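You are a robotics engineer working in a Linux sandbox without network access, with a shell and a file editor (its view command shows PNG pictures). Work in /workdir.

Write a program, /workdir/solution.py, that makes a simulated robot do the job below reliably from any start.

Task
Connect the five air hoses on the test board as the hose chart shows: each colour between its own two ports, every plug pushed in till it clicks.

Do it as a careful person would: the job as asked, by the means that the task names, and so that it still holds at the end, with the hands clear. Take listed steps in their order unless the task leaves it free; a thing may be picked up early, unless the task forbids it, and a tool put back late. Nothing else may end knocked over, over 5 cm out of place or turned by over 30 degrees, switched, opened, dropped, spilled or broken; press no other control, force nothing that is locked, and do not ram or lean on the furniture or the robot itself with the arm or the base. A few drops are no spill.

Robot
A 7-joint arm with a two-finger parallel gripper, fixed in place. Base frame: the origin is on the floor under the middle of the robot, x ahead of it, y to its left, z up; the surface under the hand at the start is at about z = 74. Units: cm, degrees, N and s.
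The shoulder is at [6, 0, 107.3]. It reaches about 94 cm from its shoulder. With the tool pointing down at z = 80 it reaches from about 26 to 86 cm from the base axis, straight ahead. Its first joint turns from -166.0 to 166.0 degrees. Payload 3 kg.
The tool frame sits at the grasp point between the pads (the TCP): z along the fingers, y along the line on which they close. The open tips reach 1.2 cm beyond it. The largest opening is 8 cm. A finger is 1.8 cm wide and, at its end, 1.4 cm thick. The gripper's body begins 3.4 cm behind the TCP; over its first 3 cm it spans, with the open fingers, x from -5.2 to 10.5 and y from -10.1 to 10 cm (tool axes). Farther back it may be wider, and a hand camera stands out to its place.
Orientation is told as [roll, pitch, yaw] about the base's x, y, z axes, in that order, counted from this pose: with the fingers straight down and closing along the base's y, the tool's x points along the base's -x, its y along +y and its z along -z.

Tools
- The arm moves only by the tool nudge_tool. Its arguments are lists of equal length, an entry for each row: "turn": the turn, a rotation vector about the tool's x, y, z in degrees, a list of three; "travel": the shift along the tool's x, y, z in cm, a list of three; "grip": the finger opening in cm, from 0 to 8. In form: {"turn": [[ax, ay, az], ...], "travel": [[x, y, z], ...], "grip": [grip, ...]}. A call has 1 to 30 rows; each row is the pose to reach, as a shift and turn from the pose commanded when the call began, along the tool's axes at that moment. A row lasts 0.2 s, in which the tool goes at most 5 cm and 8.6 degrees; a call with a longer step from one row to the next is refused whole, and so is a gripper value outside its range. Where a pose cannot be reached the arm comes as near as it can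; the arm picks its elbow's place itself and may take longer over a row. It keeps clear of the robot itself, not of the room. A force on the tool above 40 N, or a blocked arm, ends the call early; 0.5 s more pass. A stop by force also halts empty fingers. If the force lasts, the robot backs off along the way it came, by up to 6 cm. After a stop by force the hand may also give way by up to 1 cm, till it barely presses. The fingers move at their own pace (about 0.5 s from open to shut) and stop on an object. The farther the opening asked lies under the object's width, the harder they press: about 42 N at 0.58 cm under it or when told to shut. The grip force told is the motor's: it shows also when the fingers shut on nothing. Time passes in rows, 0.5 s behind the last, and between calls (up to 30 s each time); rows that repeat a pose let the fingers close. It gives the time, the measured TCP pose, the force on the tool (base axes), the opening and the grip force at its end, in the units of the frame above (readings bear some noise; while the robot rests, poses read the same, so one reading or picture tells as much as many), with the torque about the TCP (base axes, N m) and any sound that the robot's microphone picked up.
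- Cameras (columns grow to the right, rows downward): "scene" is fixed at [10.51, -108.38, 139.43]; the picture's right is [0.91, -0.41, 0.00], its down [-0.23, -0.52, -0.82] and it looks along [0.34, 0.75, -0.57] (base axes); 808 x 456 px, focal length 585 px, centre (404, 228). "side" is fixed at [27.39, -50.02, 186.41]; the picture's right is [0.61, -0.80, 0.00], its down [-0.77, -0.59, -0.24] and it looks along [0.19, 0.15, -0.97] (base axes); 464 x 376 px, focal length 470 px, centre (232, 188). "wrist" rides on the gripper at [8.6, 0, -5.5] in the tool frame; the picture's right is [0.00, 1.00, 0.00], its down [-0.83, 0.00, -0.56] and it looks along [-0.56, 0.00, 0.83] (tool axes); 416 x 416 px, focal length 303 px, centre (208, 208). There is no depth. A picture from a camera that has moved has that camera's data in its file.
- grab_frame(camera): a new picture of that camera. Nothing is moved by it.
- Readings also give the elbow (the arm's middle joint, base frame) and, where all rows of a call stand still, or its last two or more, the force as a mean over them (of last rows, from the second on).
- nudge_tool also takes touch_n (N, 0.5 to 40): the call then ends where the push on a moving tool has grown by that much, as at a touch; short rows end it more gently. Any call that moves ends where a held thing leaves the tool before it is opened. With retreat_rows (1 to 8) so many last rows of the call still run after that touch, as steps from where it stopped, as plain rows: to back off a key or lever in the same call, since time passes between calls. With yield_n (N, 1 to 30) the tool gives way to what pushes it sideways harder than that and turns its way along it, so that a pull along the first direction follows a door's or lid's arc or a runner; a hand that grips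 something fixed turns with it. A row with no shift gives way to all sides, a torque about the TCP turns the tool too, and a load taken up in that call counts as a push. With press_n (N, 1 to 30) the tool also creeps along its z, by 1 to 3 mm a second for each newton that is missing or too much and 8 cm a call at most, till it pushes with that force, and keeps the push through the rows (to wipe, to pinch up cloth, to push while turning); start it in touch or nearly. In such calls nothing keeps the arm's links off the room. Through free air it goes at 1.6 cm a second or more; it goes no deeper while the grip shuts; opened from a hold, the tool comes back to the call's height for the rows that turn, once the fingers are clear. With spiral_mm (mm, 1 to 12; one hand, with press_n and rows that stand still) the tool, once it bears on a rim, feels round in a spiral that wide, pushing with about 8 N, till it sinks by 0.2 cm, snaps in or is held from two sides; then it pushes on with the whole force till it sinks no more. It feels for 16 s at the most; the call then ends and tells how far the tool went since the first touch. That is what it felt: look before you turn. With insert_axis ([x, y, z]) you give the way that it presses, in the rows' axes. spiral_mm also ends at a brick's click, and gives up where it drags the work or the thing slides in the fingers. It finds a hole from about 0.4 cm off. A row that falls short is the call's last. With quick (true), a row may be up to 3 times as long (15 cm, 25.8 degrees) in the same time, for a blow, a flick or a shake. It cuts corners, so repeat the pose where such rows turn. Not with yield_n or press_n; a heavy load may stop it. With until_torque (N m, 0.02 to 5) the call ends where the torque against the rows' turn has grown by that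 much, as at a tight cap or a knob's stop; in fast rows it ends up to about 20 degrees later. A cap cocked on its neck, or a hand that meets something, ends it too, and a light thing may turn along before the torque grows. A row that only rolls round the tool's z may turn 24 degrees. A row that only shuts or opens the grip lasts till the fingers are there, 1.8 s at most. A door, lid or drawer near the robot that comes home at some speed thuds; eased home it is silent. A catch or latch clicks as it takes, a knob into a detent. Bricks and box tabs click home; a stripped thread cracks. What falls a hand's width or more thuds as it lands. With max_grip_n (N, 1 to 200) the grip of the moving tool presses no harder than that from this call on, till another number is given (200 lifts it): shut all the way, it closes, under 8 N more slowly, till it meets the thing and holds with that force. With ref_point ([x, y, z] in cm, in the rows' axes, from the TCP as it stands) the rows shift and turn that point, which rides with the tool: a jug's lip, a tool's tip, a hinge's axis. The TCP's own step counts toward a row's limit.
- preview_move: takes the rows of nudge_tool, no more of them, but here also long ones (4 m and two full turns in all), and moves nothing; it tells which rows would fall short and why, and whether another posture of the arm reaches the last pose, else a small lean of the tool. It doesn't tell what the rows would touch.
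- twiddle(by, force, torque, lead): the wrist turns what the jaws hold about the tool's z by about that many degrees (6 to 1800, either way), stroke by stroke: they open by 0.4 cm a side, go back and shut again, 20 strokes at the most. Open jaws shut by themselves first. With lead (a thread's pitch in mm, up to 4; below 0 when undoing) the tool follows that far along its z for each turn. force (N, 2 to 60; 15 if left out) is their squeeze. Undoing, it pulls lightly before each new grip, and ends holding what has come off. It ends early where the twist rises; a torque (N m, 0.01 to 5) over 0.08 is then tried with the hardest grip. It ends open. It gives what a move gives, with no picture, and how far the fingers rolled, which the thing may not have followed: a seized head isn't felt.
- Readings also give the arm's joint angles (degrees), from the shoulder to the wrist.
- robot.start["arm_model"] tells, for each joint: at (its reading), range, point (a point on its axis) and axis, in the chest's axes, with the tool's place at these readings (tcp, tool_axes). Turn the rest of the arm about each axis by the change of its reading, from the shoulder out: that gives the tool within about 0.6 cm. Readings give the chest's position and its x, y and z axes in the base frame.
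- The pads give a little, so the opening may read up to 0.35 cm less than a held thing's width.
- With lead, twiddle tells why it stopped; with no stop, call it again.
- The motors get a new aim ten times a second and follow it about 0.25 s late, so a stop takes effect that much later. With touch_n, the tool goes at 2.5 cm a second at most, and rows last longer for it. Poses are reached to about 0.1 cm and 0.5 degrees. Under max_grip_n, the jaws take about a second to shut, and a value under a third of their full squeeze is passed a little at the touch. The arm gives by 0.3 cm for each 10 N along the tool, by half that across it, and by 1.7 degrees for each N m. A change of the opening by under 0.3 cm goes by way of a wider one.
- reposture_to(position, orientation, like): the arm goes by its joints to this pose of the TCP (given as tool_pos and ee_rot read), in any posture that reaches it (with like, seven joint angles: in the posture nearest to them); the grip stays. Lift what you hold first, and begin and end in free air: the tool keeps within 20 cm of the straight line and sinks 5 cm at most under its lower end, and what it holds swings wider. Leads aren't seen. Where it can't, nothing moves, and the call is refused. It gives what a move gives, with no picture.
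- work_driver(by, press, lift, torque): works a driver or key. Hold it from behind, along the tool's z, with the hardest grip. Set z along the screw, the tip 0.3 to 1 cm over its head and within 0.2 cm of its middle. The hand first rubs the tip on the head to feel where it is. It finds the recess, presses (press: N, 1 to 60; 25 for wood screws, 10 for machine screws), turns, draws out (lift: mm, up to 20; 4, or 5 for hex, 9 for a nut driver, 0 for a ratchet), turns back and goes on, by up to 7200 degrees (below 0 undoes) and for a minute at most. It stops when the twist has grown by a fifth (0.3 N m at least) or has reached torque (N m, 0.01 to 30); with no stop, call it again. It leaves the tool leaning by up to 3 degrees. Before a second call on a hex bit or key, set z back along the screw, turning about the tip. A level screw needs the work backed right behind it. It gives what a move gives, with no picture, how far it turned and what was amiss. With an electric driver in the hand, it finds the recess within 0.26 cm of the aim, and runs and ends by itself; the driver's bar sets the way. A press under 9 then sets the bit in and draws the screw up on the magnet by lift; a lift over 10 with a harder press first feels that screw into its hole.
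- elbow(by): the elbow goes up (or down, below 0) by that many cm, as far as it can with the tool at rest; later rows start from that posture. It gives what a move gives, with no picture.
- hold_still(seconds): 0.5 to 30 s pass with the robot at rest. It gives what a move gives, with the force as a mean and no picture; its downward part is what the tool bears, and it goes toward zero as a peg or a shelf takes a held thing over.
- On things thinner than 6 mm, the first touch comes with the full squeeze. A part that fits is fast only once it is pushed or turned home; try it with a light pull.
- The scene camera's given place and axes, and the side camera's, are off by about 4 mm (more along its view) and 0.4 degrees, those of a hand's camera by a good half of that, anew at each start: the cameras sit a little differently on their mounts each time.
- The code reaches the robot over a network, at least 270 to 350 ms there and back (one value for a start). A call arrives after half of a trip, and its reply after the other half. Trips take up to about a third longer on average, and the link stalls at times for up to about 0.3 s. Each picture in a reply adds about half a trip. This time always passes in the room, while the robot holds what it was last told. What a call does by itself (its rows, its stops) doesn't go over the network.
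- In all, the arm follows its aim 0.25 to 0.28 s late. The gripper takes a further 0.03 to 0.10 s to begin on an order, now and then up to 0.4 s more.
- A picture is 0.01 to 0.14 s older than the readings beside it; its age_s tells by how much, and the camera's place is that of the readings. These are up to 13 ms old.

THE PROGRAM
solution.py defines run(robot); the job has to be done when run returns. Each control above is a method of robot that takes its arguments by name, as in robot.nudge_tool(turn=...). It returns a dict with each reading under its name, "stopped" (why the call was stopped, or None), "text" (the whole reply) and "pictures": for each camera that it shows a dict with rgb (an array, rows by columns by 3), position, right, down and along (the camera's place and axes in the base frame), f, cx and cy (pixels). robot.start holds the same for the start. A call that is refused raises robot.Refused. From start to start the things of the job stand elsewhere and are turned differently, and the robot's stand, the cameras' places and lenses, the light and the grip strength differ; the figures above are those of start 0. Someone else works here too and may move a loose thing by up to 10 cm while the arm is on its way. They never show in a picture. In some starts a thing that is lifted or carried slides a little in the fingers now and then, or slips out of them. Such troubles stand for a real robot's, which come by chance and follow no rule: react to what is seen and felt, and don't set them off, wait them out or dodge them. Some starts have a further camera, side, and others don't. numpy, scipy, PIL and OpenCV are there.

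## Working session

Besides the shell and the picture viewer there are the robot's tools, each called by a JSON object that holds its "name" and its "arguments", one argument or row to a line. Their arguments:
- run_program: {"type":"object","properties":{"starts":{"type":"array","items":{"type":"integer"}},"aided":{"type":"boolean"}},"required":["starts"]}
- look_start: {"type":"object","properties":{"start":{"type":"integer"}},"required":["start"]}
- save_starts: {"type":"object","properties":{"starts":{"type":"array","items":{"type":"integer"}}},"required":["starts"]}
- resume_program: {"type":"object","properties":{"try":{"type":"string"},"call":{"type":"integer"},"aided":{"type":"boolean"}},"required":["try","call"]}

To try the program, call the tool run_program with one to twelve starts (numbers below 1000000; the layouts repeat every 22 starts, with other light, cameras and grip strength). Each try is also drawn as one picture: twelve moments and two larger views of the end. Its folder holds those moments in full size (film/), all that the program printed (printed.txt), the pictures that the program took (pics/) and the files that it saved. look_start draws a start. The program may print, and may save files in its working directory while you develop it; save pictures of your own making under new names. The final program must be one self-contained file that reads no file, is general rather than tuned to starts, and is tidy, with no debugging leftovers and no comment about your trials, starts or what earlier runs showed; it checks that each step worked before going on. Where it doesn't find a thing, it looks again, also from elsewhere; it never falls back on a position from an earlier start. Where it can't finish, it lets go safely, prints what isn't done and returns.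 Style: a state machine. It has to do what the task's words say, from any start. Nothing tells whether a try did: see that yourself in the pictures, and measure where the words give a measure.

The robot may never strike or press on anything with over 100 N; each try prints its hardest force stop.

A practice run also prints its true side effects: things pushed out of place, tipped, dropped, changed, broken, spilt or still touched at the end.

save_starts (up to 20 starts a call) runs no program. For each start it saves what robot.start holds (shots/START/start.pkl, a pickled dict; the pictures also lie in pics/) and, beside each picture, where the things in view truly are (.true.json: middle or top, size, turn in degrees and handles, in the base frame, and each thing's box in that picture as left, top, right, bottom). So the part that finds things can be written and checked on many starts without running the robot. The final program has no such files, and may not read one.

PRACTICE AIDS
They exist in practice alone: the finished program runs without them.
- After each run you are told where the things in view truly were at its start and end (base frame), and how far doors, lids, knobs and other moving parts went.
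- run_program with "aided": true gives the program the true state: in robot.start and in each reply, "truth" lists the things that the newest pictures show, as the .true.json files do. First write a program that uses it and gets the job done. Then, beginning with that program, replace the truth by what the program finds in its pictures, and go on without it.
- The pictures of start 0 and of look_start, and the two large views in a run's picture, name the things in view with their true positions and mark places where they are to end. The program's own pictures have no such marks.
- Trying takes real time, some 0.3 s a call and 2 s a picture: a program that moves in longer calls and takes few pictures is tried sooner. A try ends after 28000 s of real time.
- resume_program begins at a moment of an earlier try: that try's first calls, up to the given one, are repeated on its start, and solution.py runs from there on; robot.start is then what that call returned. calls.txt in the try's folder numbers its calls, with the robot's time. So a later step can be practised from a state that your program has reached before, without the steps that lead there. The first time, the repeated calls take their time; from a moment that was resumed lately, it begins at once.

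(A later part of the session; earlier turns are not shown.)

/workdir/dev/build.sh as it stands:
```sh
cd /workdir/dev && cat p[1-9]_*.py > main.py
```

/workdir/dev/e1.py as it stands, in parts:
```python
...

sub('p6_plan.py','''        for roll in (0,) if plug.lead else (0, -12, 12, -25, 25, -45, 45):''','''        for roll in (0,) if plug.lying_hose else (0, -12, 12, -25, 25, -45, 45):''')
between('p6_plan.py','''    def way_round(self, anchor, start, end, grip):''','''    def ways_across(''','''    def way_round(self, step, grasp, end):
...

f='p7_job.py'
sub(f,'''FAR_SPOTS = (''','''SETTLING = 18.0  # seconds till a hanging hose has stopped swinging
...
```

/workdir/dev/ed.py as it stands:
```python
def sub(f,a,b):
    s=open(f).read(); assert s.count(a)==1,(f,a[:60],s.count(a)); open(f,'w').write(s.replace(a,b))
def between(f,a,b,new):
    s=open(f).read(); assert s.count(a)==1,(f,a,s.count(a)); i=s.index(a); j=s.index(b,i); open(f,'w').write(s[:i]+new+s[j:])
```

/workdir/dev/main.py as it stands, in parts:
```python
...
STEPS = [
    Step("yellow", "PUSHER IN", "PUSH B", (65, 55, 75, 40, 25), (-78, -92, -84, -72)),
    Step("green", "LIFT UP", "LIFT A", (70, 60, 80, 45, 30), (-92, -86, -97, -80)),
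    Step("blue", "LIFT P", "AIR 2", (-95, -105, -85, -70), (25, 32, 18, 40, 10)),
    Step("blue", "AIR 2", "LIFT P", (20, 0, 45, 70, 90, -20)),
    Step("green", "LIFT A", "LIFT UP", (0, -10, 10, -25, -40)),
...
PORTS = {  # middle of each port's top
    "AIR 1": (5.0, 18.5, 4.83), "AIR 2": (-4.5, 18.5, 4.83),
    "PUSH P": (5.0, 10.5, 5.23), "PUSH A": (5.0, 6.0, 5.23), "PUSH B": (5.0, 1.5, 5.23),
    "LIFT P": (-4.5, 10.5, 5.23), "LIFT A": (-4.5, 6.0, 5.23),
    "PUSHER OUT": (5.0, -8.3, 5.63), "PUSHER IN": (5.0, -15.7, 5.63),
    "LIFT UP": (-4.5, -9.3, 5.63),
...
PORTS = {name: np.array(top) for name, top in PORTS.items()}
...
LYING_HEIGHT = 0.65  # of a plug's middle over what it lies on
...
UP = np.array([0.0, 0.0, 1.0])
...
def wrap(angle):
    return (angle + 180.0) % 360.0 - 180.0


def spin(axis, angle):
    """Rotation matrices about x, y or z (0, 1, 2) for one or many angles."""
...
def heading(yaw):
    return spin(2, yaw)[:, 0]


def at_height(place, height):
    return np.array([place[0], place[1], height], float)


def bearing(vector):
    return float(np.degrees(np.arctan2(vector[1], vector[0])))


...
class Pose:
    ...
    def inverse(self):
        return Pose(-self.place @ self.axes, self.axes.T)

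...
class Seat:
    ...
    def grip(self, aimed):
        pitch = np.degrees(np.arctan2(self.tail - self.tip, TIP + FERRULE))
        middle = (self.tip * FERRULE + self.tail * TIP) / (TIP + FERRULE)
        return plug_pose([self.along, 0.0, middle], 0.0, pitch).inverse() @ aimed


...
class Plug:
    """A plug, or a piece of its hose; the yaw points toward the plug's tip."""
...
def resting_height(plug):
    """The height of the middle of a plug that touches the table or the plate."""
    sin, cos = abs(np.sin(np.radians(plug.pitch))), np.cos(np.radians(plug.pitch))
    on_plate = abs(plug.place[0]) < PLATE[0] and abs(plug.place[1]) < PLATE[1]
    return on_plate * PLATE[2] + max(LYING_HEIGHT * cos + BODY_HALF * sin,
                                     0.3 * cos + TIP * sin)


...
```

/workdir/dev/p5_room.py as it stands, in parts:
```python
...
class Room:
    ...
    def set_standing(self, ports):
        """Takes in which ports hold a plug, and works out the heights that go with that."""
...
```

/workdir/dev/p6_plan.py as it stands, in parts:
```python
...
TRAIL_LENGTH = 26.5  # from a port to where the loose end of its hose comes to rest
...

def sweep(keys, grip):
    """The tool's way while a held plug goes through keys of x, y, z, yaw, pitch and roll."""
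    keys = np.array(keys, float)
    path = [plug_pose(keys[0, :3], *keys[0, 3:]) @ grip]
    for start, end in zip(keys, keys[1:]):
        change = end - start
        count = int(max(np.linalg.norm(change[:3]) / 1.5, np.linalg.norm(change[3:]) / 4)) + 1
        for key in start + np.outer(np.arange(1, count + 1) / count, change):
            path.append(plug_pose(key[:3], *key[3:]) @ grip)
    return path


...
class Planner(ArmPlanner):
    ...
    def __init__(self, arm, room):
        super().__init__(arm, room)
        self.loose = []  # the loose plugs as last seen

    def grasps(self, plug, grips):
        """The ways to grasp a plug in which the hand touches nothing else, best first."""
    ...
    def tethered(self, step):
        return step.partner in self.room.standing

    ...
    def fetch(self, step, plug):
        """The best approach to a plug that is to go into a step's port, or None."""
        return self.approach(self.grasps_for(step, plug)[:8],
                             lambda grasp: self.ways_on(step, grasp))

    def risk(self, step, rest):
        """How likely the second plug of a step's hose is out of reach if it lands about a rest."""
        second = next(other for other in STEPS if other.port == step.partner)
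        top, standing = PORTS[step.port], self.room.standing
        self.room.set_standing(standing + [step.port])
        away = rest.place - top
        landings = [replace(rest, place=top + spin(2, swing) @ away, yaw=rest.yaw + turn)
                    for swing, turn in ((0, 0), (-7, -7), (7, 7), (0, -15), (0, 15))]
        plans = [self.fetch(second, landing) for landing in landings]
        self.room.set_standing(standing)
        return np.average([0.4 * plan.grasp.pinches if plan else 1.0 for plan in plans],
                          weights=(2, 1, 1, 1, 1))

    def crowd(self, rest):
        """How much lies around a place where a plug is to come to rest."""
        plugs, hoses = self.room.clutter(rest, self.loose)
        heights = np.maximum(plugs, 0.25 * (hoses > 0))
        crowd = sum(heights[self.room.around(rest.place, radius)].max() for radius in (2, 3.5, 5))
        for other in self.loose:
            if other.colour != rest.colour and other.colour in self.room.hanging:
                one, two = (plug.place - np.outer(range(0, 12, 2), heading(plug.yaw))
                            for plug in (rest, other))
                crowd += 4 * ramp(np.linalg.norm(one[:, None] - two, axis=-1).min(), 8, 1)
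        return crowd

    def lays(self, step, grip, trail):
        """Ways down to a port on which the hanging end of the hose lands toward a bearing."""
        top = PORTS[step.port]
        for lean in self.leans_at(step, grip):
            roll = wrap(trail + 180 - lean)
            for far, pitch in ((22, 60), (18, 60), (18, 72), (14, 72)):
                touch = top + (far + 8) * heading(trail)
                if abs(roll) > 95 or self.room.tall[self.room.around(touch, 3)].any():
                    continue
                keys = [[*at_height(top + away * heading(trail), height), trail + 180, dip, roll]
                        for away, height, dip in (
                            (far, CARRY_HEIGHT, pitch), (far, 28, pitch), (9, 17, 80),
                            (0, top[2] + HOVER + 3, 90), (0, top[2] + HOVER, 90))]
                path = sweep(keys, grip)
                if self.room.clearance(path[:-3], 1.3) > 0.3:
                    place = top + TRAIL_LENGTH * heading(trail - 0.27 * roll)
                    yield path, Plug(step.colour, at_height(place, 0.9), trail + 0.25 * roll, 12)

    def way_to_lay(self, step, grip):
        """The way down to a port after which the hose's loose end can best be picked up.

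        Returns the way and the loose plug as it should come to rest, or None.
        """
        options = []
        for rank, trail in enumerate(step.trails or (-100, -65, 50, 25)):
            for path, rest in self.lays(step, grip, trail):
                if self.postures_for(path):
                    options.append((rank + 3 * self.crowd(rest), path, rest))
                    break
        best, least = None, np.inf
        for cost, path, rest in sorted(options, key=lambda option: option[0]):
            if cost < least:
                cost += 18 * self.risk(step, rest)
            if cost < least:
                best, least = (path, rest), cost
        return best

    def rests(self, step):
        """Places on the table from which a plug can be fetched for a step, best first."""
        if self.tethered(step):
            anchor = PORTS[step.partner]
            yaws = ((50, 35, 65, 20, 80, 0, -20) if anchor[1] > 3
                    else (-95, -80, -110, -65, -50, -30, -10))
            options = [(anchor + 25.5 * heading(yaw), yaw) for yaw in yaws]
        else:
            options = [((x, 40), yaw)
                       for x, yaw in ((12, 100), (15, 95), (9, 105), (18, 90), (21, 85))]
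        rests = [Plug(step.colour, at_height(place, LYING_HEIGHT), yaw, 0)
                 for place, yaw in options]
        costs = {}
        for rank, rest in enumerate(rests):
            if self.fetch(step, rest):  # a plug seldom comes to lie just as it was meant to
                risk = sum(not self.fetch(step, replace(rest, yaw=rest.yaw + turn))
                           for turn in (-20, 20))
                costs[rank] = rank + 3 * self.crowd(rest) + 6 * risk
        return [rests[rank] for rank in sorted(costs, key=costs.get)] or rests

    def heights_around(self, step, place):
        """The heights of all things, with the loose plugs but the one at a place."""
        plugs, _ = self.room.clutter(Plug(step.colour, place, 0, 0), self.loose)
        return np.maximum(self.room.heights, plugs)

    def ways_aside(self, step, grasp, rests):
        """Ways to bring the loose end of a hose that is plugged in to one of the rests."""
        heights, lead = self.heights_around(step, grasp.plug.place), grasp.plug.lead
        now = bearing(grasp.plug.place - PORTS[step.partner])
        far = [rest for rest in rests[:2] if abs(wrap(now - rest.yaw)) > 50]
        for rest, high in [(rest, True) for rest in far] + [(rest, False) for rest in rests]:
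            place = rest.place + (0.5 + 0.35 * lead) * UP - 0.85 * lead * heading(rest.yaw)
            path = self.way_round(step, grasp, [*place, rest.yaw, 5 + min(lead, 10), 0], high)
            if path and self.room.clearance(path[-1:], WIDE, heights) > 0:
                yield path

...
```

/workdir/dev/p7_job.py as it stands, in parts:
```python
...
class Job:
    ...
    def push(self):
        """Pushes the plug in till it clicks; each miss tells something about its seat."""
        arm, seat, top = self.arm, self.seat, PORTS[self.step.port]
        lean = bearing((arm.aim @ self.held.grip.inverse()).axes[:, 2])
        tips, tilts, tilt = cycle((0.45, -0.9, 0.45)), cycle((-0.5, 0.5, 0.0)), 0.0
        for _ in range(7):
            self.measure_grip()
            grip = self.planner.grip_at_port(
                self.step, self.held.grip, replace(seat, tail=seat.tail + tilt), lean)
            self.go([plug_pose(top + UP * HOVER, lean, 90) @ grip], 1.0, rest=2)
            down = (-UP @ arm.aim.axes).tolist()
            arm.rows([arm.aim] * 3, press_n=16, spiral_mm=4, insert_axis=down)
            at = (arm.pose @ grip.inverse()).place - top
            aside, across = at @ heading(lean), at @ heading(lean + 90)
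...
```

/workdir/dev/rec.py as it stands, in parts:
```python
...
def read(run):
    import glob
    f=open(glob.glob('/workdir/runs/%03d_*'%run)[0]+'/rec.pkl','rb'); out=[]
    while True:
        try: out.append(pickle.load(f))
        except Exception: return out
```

```bash
cd /workdir/dev; cat p1_geometry.py; cat t58.py t59.py snap.py syn.py
```

```text
"""Connects the five air hoses of the test board as the hose chart shows.

Lengths are in cm and angles in degrees.  Once the board is found, everything
is told in the board's frame: its origin is on the table under the middle of
the plate, x points away from the robot and y toward the AIR manifold.
"""
from collections import Counter
from dataclasses import dataclass, replace
from itertools import cycle, islice, product

import cv2
import numpy as np
from scipy import ndimage
from scipy.optimize import least_squares
from scipy.spatial.transform import Rotation

# ------------------------------------------------------------------ the job


@dataclass(frozen=True)
class Step:
    """One plug to be pushed in.

    The hand leans toward one of the given bearings at the port.  If the hose's other plug
    is still loose, it is laid down toward one of the trails, where it can be picked up.
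    """
    colour: str
    port: str
    partner: str  # the port for the hose's other plug
    leans: tuple
    trails: tuple = ()


# The hose chart, in an order that leaves the hand room at every port.
STEPS = [
    Step("yellow", "PUSHER IN", "PUSH B", (65, 55, 75, 40, 25), (-78, -92, -84, -72)),
    Step("green", "LIFT UP", "LIFT A", (70, 60, 80, 45, 30), (-92, -86, -97, -80)),
    Step("blue", "LIFT P", "AIR 2", (-95, -105, -85, -70), (25, 32, 18, 40, 10)),
    Step("blue", "AIR 2", "LIFT P", (20, 0, 45, 70, 90, -20)),
    Step("green", "LIFT A", "LIFT UP", (0, -10, 10, -25, -40)),
    Step("red", "PUSHER OUT", "PUSH A", (60, 50, 40, 25), (-54, -48, -60, -66, -72)),
    Step("blue", "AIR 1", "PUSH P", (-80, -70, -90, -60), (35, 42, 28, 48, 55, 62)),
    Step("blue", "PUSH P", "AIR 1", (0, -20, -40, 15, -55)),
    Step("red", "PUSH A", "PUSHER OUT", (0, -10, 10, -25, -40)),
    Step("yellow", "PUSH B", "PUSHER IN", (0, -10, 10, -25)),
]
HOSE_COLOURS = ("blue", "green", "yellow", "red")
TABLE_Z = 74.0
PLATE = (10.0, 23.0, 0.6)  # half width, half length, height
PORTS = {  # middle of each port's top
    "AIR 1": (5.0, 18.5, 4.83), "AIR 2": (-4.5, 18.5, 4.83),
    "PUSH P": (5.0, 10.5, 5.23), "PUSH A": (5.0, 6.0, 5.23), "PUSH B": (5.0, 1.5, 5.23),
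    "LIFT P": (-4.5, 10.5, 5.23), "LIFT A": (-4.5, 6.0, 5.23),
    "PUSHER OUT": (5.0, -8.3, 5.63), "PUSHER IN": (5.0, -15.7, 5.63),
    "LIFT UP": (-4.5, -9.3, 5.63),
}
PORTS = {name: np.array(top) for name, top in PORTS.items()}
BLOCKS = [  # x from, x to, y from, y to, height
    (-7.5, 7.5, 17.0, 20.0, 3.3), (-0.7, 0.7, 20.0, 22.0, 2.6),
    (-5.8, -3.2, 1.4, 12.2, 3.8), (3.7, 6.3, -3.1, 12.2, 3.8),
    (-6.1, -2.9, -14.3, -7.7, 4.1), (-5.4, -3.6, -19.0, -14.3, 3.3),
    (3.4, 6.6, -17.3, -6.7, 4.1), (4.1, 5.9, -22.0, -17.3, 3.3),
]
BUTTONS = [(-4.5, 2.7, 4.1), (5.0, -1.8, 4.1)]
CHART_HEIGHT, CHART_SLOPE = 27.0, 2.3
LOOP_HEIGHT = 21.0  # of a connected hose
STUB_HEIGHT = 13.0  # up to here a hose stands stiffly over its port
PORT_RADIUS = 0.8

# A plug, along its axis from the middle of its coloured body.
BODY_HALF, BODY_RADIUS, TIP, FERRULE = 1.2, 0.72, 2.3, 2.1
HOSE_LENGTH, HOSE_RADIUS = 30.6, 0.25
LYING_HEIGHT = 0.65  # of a plug's middle over what it lies on
SEATED_HEIGHT = 1.27  # of a latched plug's middle over its port
LOOSE_HEIGHT = 1.72  # the same, of a plug that only stands on the latch

UP = np.array([0.0, 0.0, 1.0])

# ----------------------------------------------------------------- geometry


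def unit(vector):
    vector = np.asarray(vector, float)
    return vector / np.linalg.norm(vector)


def wrap(angle):
    return (angle + 180.0) % 360.0 - 180.0


def spin(axis, angle):
    """Rotation matrices about x, y or z (0, 1, 2) for one or many angles."""
    angle = np.radians(angle)
    cos, sin = np.cos(angle), np.sin(angle)
    i, j = (axis + 1) % 3, (axis + 2) % 3
    matrix = np.zeros(np.shape(angle) + (3, 3))
    matrix[..., axis, axis] = 1.0
    matrix[..., i, i] = matrix[..., j, j] = cos
    matrix[..., j, i], matrix[..., i, j] = sin, -sin
    return matrix


def heading(yaw):
    return spin(2, yaw)[:, 0]


def at_height(place, height):
    return np.array([place[0], place[1], height], float)


def bearing(vector):
    return float(np.degrees(np.arctan2(vector[1], vector[0])))


@dataclass
class Pose:
    place: np.ndarray
    axes: np.ndarray  # as columns

    def __matmul__(self, other):
        return Pose(self.apply(other.place), self.axes @ other.axes)

    def apply(self, points):
        return np.asarray(points) @ self.axes.T + self.place

    def inverse(self):
        return Pose(-self.place @ self.axes, self.axes.T)

    def shifted(self, shift):
        return Pose(self.place + shift, self.axes)

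    def righted(self, share):
        """This pose of the tool, turned by a share of the way to fingers straight down."""
        turn = Rotation.from_rotvec(share * np.cross(self.axes[:, 2], -UP))
        return Pose(self.place, turn.as_matrix() @ self.axes)

    def step_to(self, other):
        """The shift and the rotation vector to another pose, in this pose's axes."""
        turn = Rotation.from_matrix(self.axes.T @ other.axes).as_rotvec(degrees=True)
        return (other.place - self.place) @ self.axes, turn

    def stepped(self, shift, turn):
        return self @ Pose(shift, Rotation.from_rotvec(turn, degrees=True).as_matrix())

    def distance_to(self, other):
        return tuple(np.linalg.norm(part) for part in self.step_to(other))


def line(*poses):
    """Closely spaced poses along straight legs through the given ones."""
    path = [poses[0]]
    for start, end in zip(poses, poses[1:]):
        shift, turn = start.step_to(end)
        count = int(max(np.linalg.norm(shift) / 1.5, np.linalg.norm(turn) / 4)) + 1
        path += [start.stepped(shift * k / count, turn * k / count) for k in range(1, count + 1)]
    return path


def plug_pose(place, yaw, pitch, roll=0.0):
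    """A plug's frame: x toward its tip, which dips by pitch; z toward the hand."""
    return Pose(np.array(place, float), spin(2, yaw) @ spin(1, pitch) @ spin(0, roll))


def grip_pose(slant, depth=0.96, along=-0.45, skew=0.0):
    """The tool in a plug's frame, with the fingers at slant to the plug's axis."""
    return Pose(np.array([along, 0.0, depth]), spin(1, 90.0 + slant) @ spin(2, 180.0 + skew))


@dataclass
class Seat:
    """How a held plug sits: how much farther ahead than aimed at, how much nearer its ends are."""
    along: float = 0.0
    tip: float = 0.08
    tail: float = 0.0

    def grip(self, aimed):
        pitch = np.degrees(np.arctan2(self.tail - self.tip, TIP + FERRULE))
        middle = (self.tip * FERRULE + self.tail * TIP) / (TIP + FERRULE)
        return plug_pose([self.along, 0.0, middle], 0.0, pitch).inverse() @ aimed


CAMERA_IN_TOOL = Pose(np.array([8.6, 0.0, -5.5]), spin(1, -34.0) @ spin(2, 90.0))


def looking_pose(eye, target, yaw):
    """The tool's pose that puts its camera at eye, facing target, picture's top toward yaw."""
    along = unit(np.subtract(target, eye))
    right = unit(np.cross(along, heading(yaw)))
    camera = Pose(np.array(eye, float), np.column_stack([right, np.cross(along, right), along]))
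    return camera @ CAMERA_IN_TOOL.inverse()


# --------------------------------------------------------------- kinematics


class Kinematics:
    """The seven-joint arm, in the base frame."""

    AXES = (2, 1, 2, 1, 2, 1, 2)
    LINKS = np.array([[0, 0, 0], [0, 0, 0], [0, 0, 31.6], [8.25, 0, 0],
                      [-8.25, 0, 38.4], [0, 0, 0], [-8.8, 0, 0]])
    HAND_LENGTH = 20.7

    def __init__(self, start):
        model = start["arm_model"]
        self.limits = np.array(model["range"], float)
        self.limits[3] = 33.0, 168.0  # from nearly stretched to nearly meeting the base
        self.limits[5, 1] = 140.0  # farther, the hand meets the forearm
        self.shoulder = np.add(start["chest position"], model["point"][1])

    def margin(self, joints):
        return np.minimum(joints - self.limits[:, 0], self.limits[:, 1] - joints).min(-1)

    def chain(self, joints):
        """For rows of joint angles: the tool's places and axes, the joints' places and axes."""
        place, axes = np.tile(self.shoulder, (len(joints), 1)), np.eye(3)
        points, directions = [], []
        for axis, link, angle in zip(self.AXES, self.LINKS, joints.T):
            place = place + axes @ link
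            axes = axes @ spin(axis, angle)
            points.append(place)
            directions.append(axes[..., axis])
        tool = place + axes[..., 2] * self.HAND_LENGTH
        return tool, axes, np.stack(points, 1), np.stack(directions, 1)

    def bulges(self, joints):
        """The middles of balls that cover the arm from the elbow to the wrist."""
        _, _, points, directions = self.chain(joints)
        elbow, wrist, roll = points[:, 3], points[:, 4], points[:, 6]
        hinge, forearm, side, hand = np.moveaxis(directions[:, 3:], 1, 0)
        return np.stack([elbow + 5 * hinge, elbow - 5 * hinge, wrist - 22 * forearm,
                         wrist - 11 * forearm + 4 * side, wrist + side, wrist + 7.5 * side,
                         roll - 3 * hand, roll + 2 * hand], 1)

    def postures(self, pose):
        """Postures that reach a pose, solved for a range of angles of the last joint."""
        upper, fore = self.LINKS[2] + self.LINKS[3], self.LINKS[4]
        q7 = np.arange(self.limits[6, 0] + 2, self.limits[6, 1], 5.0)
        axes6 = pose.axes @ spin(2, -q7)
        reach = pose.place - axes6 @ (self.LINKS[6] + UP * self.HAND_LENGTH) - self.shoulder
        with np.errstate(invalid="ignore"):
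            bend = np.arccos(((reach ** 2).sum(1) - upper @ upper - fore @ fore)
                             / (2 * np.linalg.norm(upper) * np.linalg.norm(fore)))
            q4 = np.degrees(bend + np.arctan2(upper[0], upper[2]) - np.arctan2(fore[0], fore[2]))
            in4 = spin(1, -q4) @ upper + fore
            in6 = np.einsum("nij,ni->nj", axes6, reach)
            roll = np.degrees(np.arcsin(-in6[:, 1] / in4[:, 0]))
        found = []
        for q5 in (roll, 180.0 - roll):
            q6 = np.degrees(np.arctan2(in4[:, 0] * np.cos(np.radians(q5)), in4[:, 2])
                            - np.arctan2(in6[:, 0], in6[:, 2]))
            axes3 = axes6 @ spin(1, -q6) @ spin(2, -q5) @ spin(1, -q4)
            for sign in (1, -1):
                q1 = np.degrees(np.arctan2(sign * axes3[:, 1, 2], sign * axes3[:, 0, 2]))
                q2 = np.degrees(sign * np.arccos(np.clip(axes3[:, 2, 2], -1, 1)))
                q3 = np.degrees(np.arctan2(sign * axes3[:, 2, 1], -sign * axes3[:, 2, 0]))
                found.append(np.column_stack([q1, q2, q3, q4, wrap(q5), wrap(q6), q7]))
        found = np.vstack(found)
        found = found[np.isfinite(found).all(1)]
        return found[self.margin(found) > 1]

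    def track(self, joints, path):
        """The postures that the arm's controller goes through along a path, for rows of
        starting postures, and for each the least room that its joints have on the way."""
        history, room = [], self.margin(joints)
        for pose in path:
            before = joints
            for _ in range(2):
                place, axes, points, directions = self.chain(joints)
                turn = Rotation.from_matrix(pose.axes @ axes.swapaxes(1, 2)).as_rotvec()
                error = np.hstack([(pose.place - place) / 50, turn])
                rates = np.concatenate([np.cross(directions, place[:, None] - points) / 50,
                                        directions], 2)
                weights = np.linalg.solve(rates.swapaxes(1, 2) @ rates + 1e-4 * np.eye(6),
                                          error[..., None])
                joints = joints + np.degrees(rates @ weights)[..., 0]
            haste = abs(joints - before).max(1)
            room = np.minimum.reduce([room, self.margin(joints), 2 * (25 - haste),
                                      30 - 1000 * abs(error).max(1)])
            history.append(joints)
        return np.array(history), room


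import re,glob,sys,numpy as np,snap
from main import *
part={s.port:s.partner for s in STEPS}; rows=[]
for d in sorted(sum([glob.glob('/workdir/runs/%03d_start*'%int(r)) for r in sys.argv[1:]],[])):
    run,s=map(int,re.findall(r'(\d+)_start(\d+)',d)[0])
    step=None; last=None; carried=None
    try: f=open(d+'/log.txt')
    except OSError: continue
    for l in f:
        m=re.search(r'\[(\d+)\] == (\w+) [\d.]+ (.*)',l)
        if m:
            if m[3]!=step: last=carried=None
            step=m[3]
            if m[2]=='carry' and last: carried=int(m[1])
            if m[2] in('push','put_aside'): last=carried=None
        if 'SETBACK' in l and carried: last=carried=None
        m=re.search(r'close \[(.*?)\] (\S+) (\S+) \S+ (\S+) ',l)
        if m and step in('PUSH P','AIR 2','LIFT A','PUSH A','PUSH B'):
            v=np.array(m[1].split(),float)-PORTS[part[step]]; now=(bearing(v),wrap(float(m[2])-bearing(v)),np.linalg.norm(v[:2]),float(m[4]))
            if last and carried and now[3]==0:
                try:
                    J=snap.load(run,s,carried,'carry'); e=J.onward[-1]@J.held.grip.inverse(); w=e.apply([J.held.plug.lead,0,0])-PORTS[part[step]]
                    rows.append((step,run,s,*last,bearing(w),wrap(bearing(e.axes[:,0])-bearing(w)),*now[:3]))
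                except Exception as x: pass
            last=now; carried=None
for r in sorted(rows): print('%-6s %d/%-3d from b%4d dy%4d d%2d lead%2d  aimed b%4d dy%3d  got b%4d dy%4d d%2d'%r)
import snap,sys,re,time,glob
from main import *
from multiprocessing import Pool
def one(d):
    run,s=map(int,re.findall(r'(\d+)_start(\d+)',d)[0])
    t=open(d+'/log.txt').read()
    m=re.search(r'\[(\d+)\] == inspect \S+ PUSH P',t)
    J=snap.load(run,s,int(m[1]),'inspect'); P=J.planner; st=J.step; top=PORTS['AIR 1']
    P.loose=[p for p in P.loose if p.colour!='blue']; J.room.hoses['blue'][:]=False
    row=''
    for b in range(-10,91,5):
        bow=np.clip(.52*wrap(b+240),-42,42); row+=' '
        for dy in (-8,0,8):
            pl=P.fetch(st,Plug('blue',at_height(top+(27.5-(bow/16)**2)*heading(b),.65),b+bow+dy,0))
            row+='.' if not pl else 'p' if pl.grasp.pinches else '#' if pl.cost<2 else '+'
    return '%-22s%s'%('%d L%d sh(%d,%d)'%(s,s%22,*P.shoulder[:2]),row)
if __name__=='__main__':
    print(' '*22+''.join(' %3d'%b for b in range(-10,91,5)))
    with Pool(2) as p:
        for r in p.imap(one,['/workdir/runs/039_start%d'%s for s in (139,143,145,148,138,140,142,147)]+['/workdir/runs/036_start%d'%s for s in (112,113,114)]+['/workdir/runs/035_start%d'%s for s in (110,111)]): print(r,flush=True)
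"""snapshots of a Job at each state; load(run,start,call) gives the Job as it was at the last state begun at or before that call"""
import pickle,zlib,glob,copy,numpy as np
MAPS=('bare','covered','tall','supply','hoses','ceiling','standing')
def dump(job,n,name,f):
    a=job.arm; slim=lambda r:{k:v for k,v in r.items() if k!='pictures'}
    d=dict(job={k:v for k,v in vars(job).items() if k not in('arm','room','planner')},room={k:getattr(job.room,k) for k in MAPS},loose=job.planner.loose,
      arm=dict(reply=slim(a.reply),board=a.board,mount=a.mount,opening=a.opening,aim=a.aim,pops=a.pops),start=slim(a.robot.start))
    pickle.dump((n,name,zlib.compress(pickle.dumps(d),1)),f); f.flush()
class Fake:
    def __init__(s,start): s.start=start
def load(run,start,call,state=None):
    import main
    f=open(glob.glob('/workdir/runs/%03d_start%d/snap.pkl'%(run,start))[0],'rb'); best=None
    while True:
        try: n,name,z=pickle.load(f)
        except EOFError: break
        if n<=call and (state is None or name==state): best=n,name,z
    d=pickle.loads(zlib.decompress(best[2])); J=main.Job(Fake(d['start'])); vars(J).update(d['job']); vars(J.arm).update(d['arm']); vars(J.room).update(d['room'])
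    if J.step: J.step=next(s for s in main.STEPS if s.port==J.step.port)
    J.room.set_standing(J.room.standing); J.planner.loose=d['loose']; J.at=best[:2]; return J
"""a Job per layout, with the room as a recorded survey shows it (cached in rooms.pkl)"""
import pickle,main,glob,os,time
from main import *
np.set_printoptions(suppress=True,precision=1,linewidth=170)
class Fake:
    def __init__(s,start): s.start=start
def files():
    F={}
    for f in sorted(glob.glob('/workdir/runs/01[3456]_*/rec.pkl')):
        if os.path.getsize(f)>3.5e6: F[int(f.split('start')[1].split('/')[0])%22]=f
    return F
def build():
    from ikm import read
    out={}
    for k,f in sorted(files().items()):
        L=read(f); S=L[0][2]; R=[o for n,kw,o in L if n=='grab_frame' and 'wrist' in o['pictures']][:9 if '013_' in f else 6]
        out[k]=dict(start=S,R=R)
    pickle.dump(out,open('/workdir/dev/surveys.pkl','wb'))
def survey(k,D=None):
    d=(D or pickle.load(open('/workdir/dev/surveys.pkl','rb')))[k]; J=Job(Fake(d['start']))
    board=sight_board(View.of(d['start']['pictures']['scene']))[0]; V=[View.of(o['pictures']['wrist']) for o in d['R']]
    b,m,cnt=calibrate([replace(v,camera=board.inverse()@v.camera) for v in V[:6]]); board=board@b
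    V=[replace(v,camera=board.inverse()@v.camera@m) for v in V]; J.arm.set_board(board); J.arm.mount=m; J.white=plate_white(V); J.take_in(V[3:]); J.V=V; J.cnt=cnt
    return J
def cache():
    D=pickle.load(open('/workdir/dev/surveys.pkl','rb')); out={}
    for k in D:
        J=survey(k,D); r=J.room
        out[k]=dict(start={a:b for a,b in D[k]['start'].items() if a!='pictures'},board=(J.arm.board.place,J.arm.board.axes),cnt=J.cnt,
          room={a:getattr(r,a) for a in ('bare','covered','tall','supply','hoses','ceiling')},loose=[vars(p) for p in J.planner.loose])
    pickle.dump(out,open('/workdir/dev/rooms.pkl','wb'))
C=None
def make(k):
    global C
    C=C or pickle.load(open('/workdir/dev/rooms.pkl','rb'))
    import copy; d=copy.deepcopy(C[k]); J=Job(Fake(d['start'])); J.arm.set_board(Pose(*d['board']))
    for a,b in d['room'].items(): setattr(J.room,a,b)
    J.room.set_standing([]); J.planner.loose=[Plug(**p) for p in d['loose']]; J.sh=J.arm.board.inverse().apply(J.arm.kinematics.shoulder); J.cnt=d['cnt']
    return J
if __name__=='__main__':
    build(); cache()
```

```bash
cd /workdir/dev; export OMP_NUM_THREADS=1; python t58.py 35 36 39 2>&1 | tail -70
```

```text
AIR 2  35/128 from b   5 dy -37 d21 lead 0  aimed b   0 dy  0  got b  11 dy -35 d22
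AIR 2  35/128 from b  40 dy -21 d26 lead 0  aimed b   0 dy  0  got b   5 dy -37 d21
PUSH A 35/126 from b -62 dy  16 d26 lead 0  aimed b -50 dy  0  got b -52 dy   0 d22
PUSH A 35/128 from b -66 dy  56 d19 lead 0  aimed b -95 dy  0  got b -96 dy  28 d23
PUSH A 36/112 from b -47 dy  44 d11 lead16  aimed b-109 dy  0  got b -93 dy  10 d25
PUSH A 36/116 from b -30 dy  28 d25 lead 0  aimed b -95 dy  0  got b -95 dy  15 d25
PUSH A 36/118 from b-116 dy   2 d17 lead 0  aimed b-110 dy  0  got b-105 dy   6 d17
PUSH A 36/118 from b-108 dy   7 d17 lead 0  aimed b-110 dy  0  got b-101 dy   7 d17
PUSH A 36/118 from b-101 dy   9 d17 lead 0  aimed b-110 dy  0  got b-116 dy   2 d17
PUSH A 36/118 from b -50 dy  12 d12 lead 0  aimed b-110 dy  0  got b-108 dy   7 d17
PUSH A 36/121 from b -55 dy  23 d25 lead 0  aimed b-110 dy  0  got b-108 dy -17 d26
PUSH A 36/123 from b -12 dy  56 d18 lead 6  aimed b-110 dy  0  got b-108 dy  -3 d27
PUSH A 39/140 from b-106 dy -51 d24 lead 0  aimed b -95 dy  0  got b -96 dy  -9 d24
PUSH A 39/140 from b -70 dy  13 d27 lead 0  aimed b-109 dy  0  got b-106 dy -51 d24
PUSH A 39/142 from b -75 dy  62 d19 lead 0  aimed b-110 dy  0  got b-109 dy  18 d25
PUSH A 39/144 from b -43 dy  41 d22 lead 0  aimed b -50 dy  0  got b -53 dy  -1 d23
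PUSH A 39/145 from b -19 dy  54 d18 lead 6  aimed b-110 dy  0  got b-109 dy  -2 d26
PUSH B 36/112 from b  64 dy  40 d16 lead10  aimed b -95 dy  0  got b -90 dy -49 d23
PUSH B 39/140 from b  18 dy -60 d13 lead 8  aimed b-110 dy  0  got b-107 dy -19 d21
PUSH B 39/142 from b -53 dy  50 d18 lead 0  aimed b-110 dy  0  got b-110 dy  24 d24
PUSH P 35/110 from b  61 dy -28 d25 lead 0  aimed b  19 dy  0  got b  26 dy -37 d22
PUSH P 35/126 from b  39 dy -33 d22 lead 0  aimed b  49 dy  0  got b  55 dy -33 d22
PUSH P 35/126 from b  46 dy -38 d22 lead 0  aimed b  35 dy  0  got b  39 dy -33 d22
PUSH P 35/126 from b  53 dy -42 d16 lead 6  aimed b  50 dy  0  got b  52 dy -33 d23
PUSH P 35/126 from b  65 dy -34 d17 lead 6  aimed b  34 dy  0  got b  41 dy -40 d21
PUSH P 35/126 from b  76 dy -34 d18 lead 8  aimed b  35 dy  0  got b  46 dy -38 d22
PUSH P 35/129 from b  65 dy -38 d23 lead 0  aimed b  50 dy  0  got b  55 dy -35 d20
PUSH P 36/112 from b  54 dy -38 d22 lead 0  aimed b  34 dy  0  got b  50 dy -40 d21
PUSH P 36/112 from b  60 dy -33 d23 lead 0  aimed b  34 dy  0  got b  49 dy -40 d20
PUSH P 36/112 from b  68 dy -46 d14 lead 8  aimed b  49 dy  0  got b  55 dy -36 d22
PUSH P 36/112 from b  70 dy -54 d13 lead10  aimed b  80 dy  0  got b  76 dy -27 d24
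PUSH P 36/116 from b  82 dy -33 d17 lead 8  aimed b  20 dy  0  got b  32 dy -41 d20
PUSH P 36/117 from b  53 dy -32 d24 lead 0  aimed b  80 dy  0  got b  81 dy -28 d25
PUSH P 36/117 from b  66 dy -25 d24 lead 0  aimed b  65 dy  0  got b  67 dy -26 d24
PUSH P 36/117 from b  67 dy -26 d25 lead 0  aimed b  79 dy  0  got b  80 dy -24 d25
PUSH P 36/117 from b  80 dy -25 d25 lead 0  aimed b  65 dy  0  got b  66 dy -25 d24
PUSH P 36/117 from b  84 dy -31 d24 lead 0  aimed b  65 dy  0  got b  67 dy -26 d25
PUSH P 36/120 from b  74 dy -40 d17 lead 8  aimed b   0 dy  0  got b  12 dy -50 d20
PUSH P 36/121 from b  51 dy -24 d25 lead 0  aimed b   0 dy  0  got b  15 dy -39 d19
PUSH P 36/123 from b  38 dy -38 d21 lead 0  aimed b  20 dy  0  got b  28 dy -42 d19
PUSH P 39/139 from b  54 dy -39 d23 lead 0  aimed b  80 dy  0  got b  81 dy -26 d25
PUSH P 39/139 from b  68 dy -30 d23 lead 0  aimed b  79 dy  0  got b  81 dy -24 d25
PUSH P 39/139 from b  81 dy -26 d25 lead 0  aimed b  65 dy  0  got b  68 dy -30 d23
PUSH P 39/145 from b  34 dy -43 d20 lead 0  aimed b -20 dy  0  got b   6 dy -38 d20
PUSH P 39/145 from b  35 dy -38 d20 lead 0  aimed b  20 dy  0  got b  34 dy -43 d20
PUSH P 39/145 from b  36 dy -39 d21 lead 0  aimed b  20 dy  0  got b  35 dy -38 d20
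PUSH P 39/145 from b  52 dy -34 d24 lead 0  aimed b  20 dy  0  got b  36 dy -39 d21
PUSH P 39/146 from b  72 dy -54 d17 lead 8  aimed b   0 dy  0  got b  16 dy -42 d20
```

```bash
cd /workdir/dev; cat p4_plugs.py | sed -n 1,140p
```

```text
# -------------------------------------------------------- finding the plugs


def colour_maps(view, white):
    """For each pixel, how much it looks like each hose colour, and like the table."""
    red, green, blue = np.moveaxis(view.rgb / white, -1, 0).astype(np.float32)

    def over(one, other):
        return (one - other) / (one + other + 0.04)

    table = ((over(blue, red) > 0.07) & (over(blue, red) < 0.26) & (over(blue, green) > 0.01)
             & (green > 0.22) & (green < 0.95))
    return {
        "blue": ramp(over(blue, red), 0.24, 0.42) * ramp(over(blue, green), 0.0, 0.08),
        "green": ramp(over(green, blue), 0.0, 0.16) * ramp(over(green, red), 0.06, 0.18),
        "red": ramp(over(red, green), 0.15, 0.33),
        "yellow": (ramp(over(green, blue), 0.1, 0.34) * ramp(over(green, red), 0.12, 0.04)
                   * ramp(over(red, green), 0.24, 0.16)),
        "black": np.float32(np.maximum(red, np.maximum(green, blue)) < 0.4),
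        "table": cv2.morphologyEx(np.float32(table), cv2.MORPH_OPEN, np.ones((5, 5))),
    }


def box_corners(xs, ys, zs):
    return np.array([(x, y, z) for x in xs for y in ys for z in zs], float)


def finger_corners(opening):
    """The corners of the two fingers, in the tool's frame."""
    half = opening / 2
    return [np.vstack([box_corners((-0.9, 0.9), (side * half, side * (half + 1.4)), (1.2,)),
                       box_corners((-1.1, 1.1), (side * half, side * (half + 2.7)), (-3.4,))])
            for side in (1, -1)]


class Sighting:
    """A hand-camera picture, sorted by colour, with the part that the fingers leave open."""

    def __init__(self, view, white, opening):
        self.view = view
        self.maps = colour_maps(view, white)
        self.open = np.ones(view.rgb.shape[:2], np.float32)
        for corners in finger_corners(opening):
            self.hide(replace(view, camera=CAMERA_IN_TOOL).project(corners), 9)
        x0, x1, y0, y1, height = BLOCKS[0]
        manifold = box_corners((x0, x1), (y0, y1), (PLATE[2], height))
        if (view.camera.inverse().apply(manifold)[:, 2] > 1).all():
            self.maps["yellow"] *= 1 - self.outline(view.project(manifold), 5)
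        self.others = {  # for each colour, where hoses of the other colours may hide it
            colour: cv2.dilate(np.float32(np.max(
                [self.maps[other] for other in HOSE_COLOURS if other != colour], 0) > 0.4),
                np.ones((3, 3))) for colour in HOSE_COLOURS}

    def outline(self, pixels, border):
        mask = np.zeros(self.view.rgb.shape[:2], np.uint8)
        hull = cv2.convexHull(np.round(np.clip(pixels, -9999, 9999)).astype(np.int32))
        cv2.fillConvexPoly(mask, hull, 1)
        cv2.polylines(mask, [hull], True, 1, 2 * border)
        return mask

    def hide(self, pixels, border):
        self.open *= 1 - self.outline(pixels, border)

    def at(self, image, points):
        """Smoothly interpolated values of an image at points of any shape."""
        pixels = self.view.project(points)
        return ndimage.map_coordinates(image, [pixels[..., 1], pixels[..., 0]], order=1)


@dataclass
class Plug:
    """A plug, or a piece of its hose; the yaw points toward the plug's tip."""
    colour: str
    place: np.ndarray
    yaw: float
    pitch: float
    swell: float = 0.0  # by so many pixels its colour spreads past its outline
    match: float = 0.0
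    lead: float = 0.0  # for a piece of hose, how far it is from the plug
    exact: bool = False  # whether it was measured from close by

    @property
    def axis(self):
        return plug_pose(self.place, self.yaw, self.pitch).axes[:, 0]

    @property
    def lying_hose(self):
        return self.lead > 0 and self.place[2] < 1

    def is_at(self, other):
        return self.colour == other.colour and np.linalg.norm((self.place - other.place)[:2]) < 0.8

    def __str__(self):
        return "%s %s at %s" % (self.colour, "hose" if self.lead else "plug", self.place.round(1))


STENCIL_ALONG, STENCIL_ACROSS = (grid.ravel() for grid in np.meshgrid(
    np.arange(-3.6, 3.61, 0.1), np.arange(-1.1, 1.11, 0.1)))


def stencil(plug, sighting):
    """Points across a plug as a camera sees it, and the colour that it should show there."""
    along, across = STENCIL_ALONG, abs(STENCIL_ACROSS)
    ray = plug.place - sighting.view.camera.place
    pixel = np.linalg.norm(ray) / sighting.view.focal
    soft = 0.06 + 0.9 * pixel
    lean = np.clip(unit(ray) @ plug.axis, -0.9, 0.9)
    bulge = abs(lean) / np.sqrt(1 - lean ** 2)
    points = (plug.place + np.outer(along, plug.axis)
              + np.outer(STENCIL_ACROSS, unit(np.cross(plug.axis, ray))))

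    def inside(radius, start, end):
        cap = bulge * np.sqrt(np.maximum(radius ** 2 - across ** 2, 0))
        depth = np.minimum(radius - across, np.minimum(along - start, end - along) + cap)
        return ramp(depth + plug.swell * pixel, -soft, soft)

    if lean > 0:
        metal = inside(0.38, -FERRULE, -BODY_HALF)
    else:
        metal = inside(0.3, BODY_HALF, TIP)
    body = inside(BODY_RADIUS, -BODY_HALF, BODY_HALF) * (1 - metal)
    return points, np.maximum(body, inside(HOSE_RADIUS, -9.0, -FERRULE))


def stencil_weights(plug, sightings):
    """How far each stencil point counts in each sighting that shows the plug."""
    weights = []
    for sighting in sightings:
        points = stencil(plug, sighting)[0]
        weight = (sighting.at(sighting.open, points)
                  * (1 - sighting.at(sighting.others[plug.colour], points)))
        if weight[(abs(STENCIL_ALONG) < BODY_HALF) & (abs(STENCIL_ACROSS) < 0.75)].mean() > 0.45:
            weights.append((sighting, weight * np.where(abs(STENCIL_ALONG) > 2.8, 0.7, 1.0)))
    return weights


def stencil_misses(plug, weights):
    misses = []
    for sighting, weight in weights:
        points, expected = stencil(plug, sighting)
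```

```bash
cd /workdir/dev; export OMP_NUM_THREADS=1; cat t56.py; python t56.py 35 36 39 2>&1 | tail -130 | awk 'NR%3==0' | head -50; grep -n "resting_height" -A12 p4_plugs.py | sed -n 1,30p
```

```text
import re,glob,sys,numpy as np,collections
from main import PORTS,wrap,bearing
out=collections.defaultdict(list)
for d in sorted(sum([glob.glob('/workdir/runs/%03d_start*'%int(r)) for r in sys.argv[1:]],[])):
    step=None; lay={}
    try: f=open(d+'/log.txt')
    except OSError: continue
    for l in f:
        m=re.search(r'== \w+ [\d.]+ (.*)',l)
        if m: step=m[1]
        m=re.search(r'lay (\w+) plug at \[(.*?)\] (\S+)',l)
        if m and step in PORTS:
            p=np.array(m[2].split(),float); b=bearing(p-PORTS[step]); roll=(float(m[3])-b)/.52; lay[m[1]]=(step,round(b+.27*roll),round(roll))
        m=re.search(r'plan \[\'(\w+) plug at \[(.*?)\]\'\]',l)
        if m and m[1] in lay and step in('PUSH P','AIR 2','LIFT A','PUSH A','PUSH B'): first=np.array(m[2].split(),float)
        m=re.search(r'close \[(.*?)\] (\S+) (\S+) \S+ 0.0 ',l)
        if m and step in('PUSH P','AIR 2','LIFT A','PUSH A','PUSH B'):
            c={'AIR 2':'blue','PUSH P':'blue','LIFT A':'green','PUSH A':'red','PUSH B':'yellow'}[step]
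            if c in lay:
                s,t,r=lay.pop(c); v=np.array(m[1].split(),float)-PORTS[s]
                out[s,t,5*round(r/5)].append((bearing(v)-t,wrap(float(m[2])-t),np.linalg.norm(v[:2]),float(m[3])))
for k,v in sorted(out.items()):
    v=np.array(v); print(k,len(v),'db,dyaw,dist,pitch',np.median(v,0).round(),'model',round(-.27*k[2]),round(.25*k[2]),' '.join('%d/%d/%d'%tuple(x[:3]) for x in v[:22]) if k[0] in('AIR 1','PUSHER OUT') else v.std(0).round())
('AIR 1', 42, -90) 1 db,dyaw,dist,pitch [29. -6. 24.  0.] model 24 -22 28/-6/23
('LIFT P', 10, -75) 1 db,dyaw,dist,pitch [ 13. -16.  25.  20.] model 20 -19 [0. 0. 0. 0.]
('LIFT P', 32, -55) 5 db,dyaw,dist,pitch [ 10. -12.  26.  14.] model 15 -14 [ 1. 19.  0.  3.]
('PUSHER IN', -78, 35) 18 db,dyaw,dist,pitch [-10.   2.  27.  15.] model -9 9 [1. 5. 1. 4.]
('PUSHER OUT', -66, 75) 1 db,dyaw,dist,pitch [-1. 56. 20.  0.] model -20 19 0/55/19
('PUSHER OUT', -54, 65) 10 db,dyaw,dist,pitch [-15.  12.  25.  18.] model -18 16 -14/0/27 -17/15/23 -31/-22/27 -12/15/25 -12/2/26 -14/11/25 -21/41/19 10/52/22 -24/10/24 -14/13/25
173:def resting_height(plug):
174-    """The height of the middle of a plug that touches the table or the plate."""
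175-    sin, cos = abs(np.sin(np.radians(plug.pitch))), np.cos(np.radians(plug.pitch))
176-    on_plate = abs(plug.place[0]) < PLATE[0] and abs(plug.place[1]) < PLATE[1]
177-    return on_plate * PLATE[2] + max(LYING_HEIGHT * cos + BODY_HALF * sin,
178-                                     0.3 * cos + TIP * sin)
179-
180-
181-def resting_doubts(plug):
182:    gap = plug.place[2] - resting_height(plug)
183-    return np.array([1.5 * np.arctan(gap / 0.3) + 5 * min(gap, 0),
184-                     np.arctan(plug.pitch / 10) + min(plug.pitch, 0) / 5])
185-
186-
187-def settled(plug):
188-    """A measured plug, laid flat if it nearly lies flat."""
189:    flat = resting_height(replace(plug, pitch=0))
190-    if plug.place[2] < flat + 0.15 and plug.pitch < 7:
191-        return replace(plug, pitch=0.0, place=at_height(plug.place, flat))
192:    return replace(plug, place=at_height(plug.place, max(plug.place[2], resting_height(plug))))
193-
194-
195-def standing_plug(step, sightings):
196-    """The upright plug over a step's port that best suits the sightings."""
197-    top = PORTS[step.port]
198-
199-    def doubts(plug):
200-        return np.append(30 * (plug.place - top)[:2], plug.pitch - 90)
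201-
202-    return fit_plug(Plug(step.colour, top + UP * SEATED_HEIGHT, 0, 90), sightings, doubts)
```

```bash
cd /workdir/dev; export OMP_NUM_THREADS=1; cat > /tmp/e.py <<'EOF'
from ed import *
f='p6_plan.py'
sub(f,'''def sweep(keys, grip):''','''def loose_end(colour, port, lean, toward):
    """How the other plug of a hose lies at rest toward a bearing from the port that holds it.

    The hose lies straight opposite the lean with which it was plugged in, and bows elsewhere.
    """
    bow = np.clip(0.52 * wrap(toward + 180 - lean), -42, 42)
    place = PORTS[port] + (TRAIL_LENGTH + 1 - (bow / 16) ** 2) * heading(toward)
    plug = Plug(colour, place, toward + bow, np.clip(30 - abs(bow), 0, 12))
    return replace(plug, place=at_height(place, resting_height(plug)))


def sweep(keys, grip):''')
sub(f,'''        self.loose = []  # the loose plugs as last seen
''','''        self.loose = []  # the loose plugs as last seen
        self.leans = {}  # by port, how the hand leant when it pushed the plug in
''')
sub(f,'''                    place = top + TRAIL_LENGTH * heading(trail - 0.27 * roll)
                    yield path, Plug(step.colour, at_height(place, 0.9), trail + 0.25 * roll, 12)
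''','''                    yield path, loose_end(step.colour, step.port, lean, trail - 0.25 * roll)
''')
between(f,'''    def risk(self, step, rest):''','''    def crowd(self, rest):''','''    def risk(self, step, rest):
        """How likely the second plug of a hose is out of reach if it lands about a rest."""
        top, standing = PORTS[step.partner], self.room.standing
        self.room.set_standing({*standing, step.partner})
        away = rest.place - top
        landings = [replace(rest, place=top + spin(2, swing) @ away, yaw=rest.yaw + turn)
                    for swing, turn in ((0, 0), (-7, -7), (7, 7), (0, -12), (0, 12))]
        plans = [self.fetch(step, landing) for landing in landings]
        self.room.set_standing(standing)
        return np.average([0.4 * plan.grasp.pinches if plan else 1.0 for plan in plans],
                          weights=(2, 1, 1, 1, 1))

''')
sub(f,'''        best, least = None, np.inf
        for cost, path, rest in sorted(options, key=lambda option: option[0]):
            if cost < least:
                cost += 18 * self.risk(step, rest)
''','''        second = next(other for other in STEPS if other.port == step.partner)
        best, least = None, np.inf
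        for cost, path, rest in sorted(options, key=lambda option: option[0]):
            if cost < least:
                cost += 18 * self.risk(second, rest)
''')
between(f,'''    def rests(self, step):''','''    def heights_around(''','''    def rests(self, step):
        """Places on the table from which a plug can be fetched for a step, best first."""
        if self.tethered(step):
            bearings = ((45, 30, 60, 15, 75, 5, -5) if PORTS[step.partner][1] > 3
                        else (-95, -80, -110, -65, -50, -30, -10))
            rests = [loose_end(step.colour, step.partner, self.leans[step.partner], toward)
                     for toward in bearings]
            risks = [self.risk(step, rest) for rest in rests]
        else:
            rests = [Plug(step.colour, at_height((x, 40), LYING_HEIGHT), yaw, 0)
                     for x, yaw in ((12, 100), (15, 95), (9, 105), (18, 90), (21, 85))]
            risks = [np.average([not self.fetch(step, replace(rest, yaw=rest.yaw + turn))
                                 for turn in (0, -20, 20)], weights=(2, 1, 1)) for rest in rests]
        costs = {rank: rank + 3 * self.crowd(rests[rank]) + 24 * risk
                 for rank, risk in enumerate(risks) if risk < 0.7}
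        return [rests[rank] for rank in sorted(costs, key=costs.get)] or rests

''')
sub(f,'''        now = bearing(grasp.plug.place - PORTS[step.partner])
        far = [rest for rest in rests[:2] if abs(wrap(now - rest.yaw)) > 50]
''','''        anchor = PORTS[step.partner]
        far = [rest for rest in rests[:2]
               if abs(wrap(bearing(grasp.plug.place - anchor) - bearing(rest.place - anchor))) > 50]
''')
f='p7_job.py'
sub(f,'''        lean = bearing((arm.aim @ self.held.grip.inverse()).axes[:, 2])
''','''        lean = bearing((arm.aim @ self.held.grip.inverse()).axes[:, 2])
        self.planner.leans[self.step.port] = lean
''')
EOF
PYTHONPATH=. python /tmp/e.py; sh build.sh; grep -n "def set_standing" -A22 p5_room.py
python - <<'EOF'
import re
s=open('/workdir/dev/snap.py').read()
s=s.replace("loose=job.planner.loose,","loose=job.planner.loose,leans=job.planner.leans,")
s=s.replace("J.planner.loose=d['loose'];","J.planner.loose=d['loose']; J.planner.leans=d.get('leans',{'PUSHER IN':65,'LIFT UP':70,'LIFT P':-95,'PUSHER OUT':55,'AIR 1':-60});")
open('/workdir/dev/snap.py','w').write(s)
EOF
```

```text
76:    def set_standing(self, ports):
77-        """Takes in which ports hold a plug, and works out the heights that go with that."""
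78-        self.standing = list(ports)
79-        self.hanging = {step.colour for step in STEPS  # the hoses with just one end plugged in
80-                        if step.port in ports and step.partner not in ports}
81-        self.heights = np.maximum(self.board, self.ceiling * self.widened(self.tall, 1.0))
82-        self.heights = np.maximum(self.heights, 0.9 * self.widened(self.supply, 0.3))
83-        hoses, loops = np.zeros((2,) + self.board.shape)
84-        for step in STEPS:
85-            if step.port in ports:
86-                top, other = PORTS[step.port], PORTS[step.partner]
87-                ferrule = top[2] + SEATED_HEIGHT + FERRULE + 0.3
88-                self.heights = np.maximum(self.heights, ferrule * self.around(top, 1.3))
89-                hoses = np.maximum(hoses, STUB_HEIGHT * self.around(top, 2.0))
90-                loops = np.maximum(loops, LOOP_HEIGHT * self.around(top, 12.0))
91-                if step.partner in ports:
92-                    arch = self.around(0.7 * top + 0.3 * other, 3.5)
93-                    hoses = np.maximum(hoses, (STUB_HEIGHT + 2) * arch)
94-        self.arm_floor = self.ball_floor(np.maximum(self.heights, hoses), ARM_RADIUS)
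95-        self.travel_heights = np.maximum(self.ball_floor(self.heights, 4.0), loops + 3)
96-
97-    def ball_floor(self, heights, radius):
98-        """How low the middle of a ball can sink at each place."""
```

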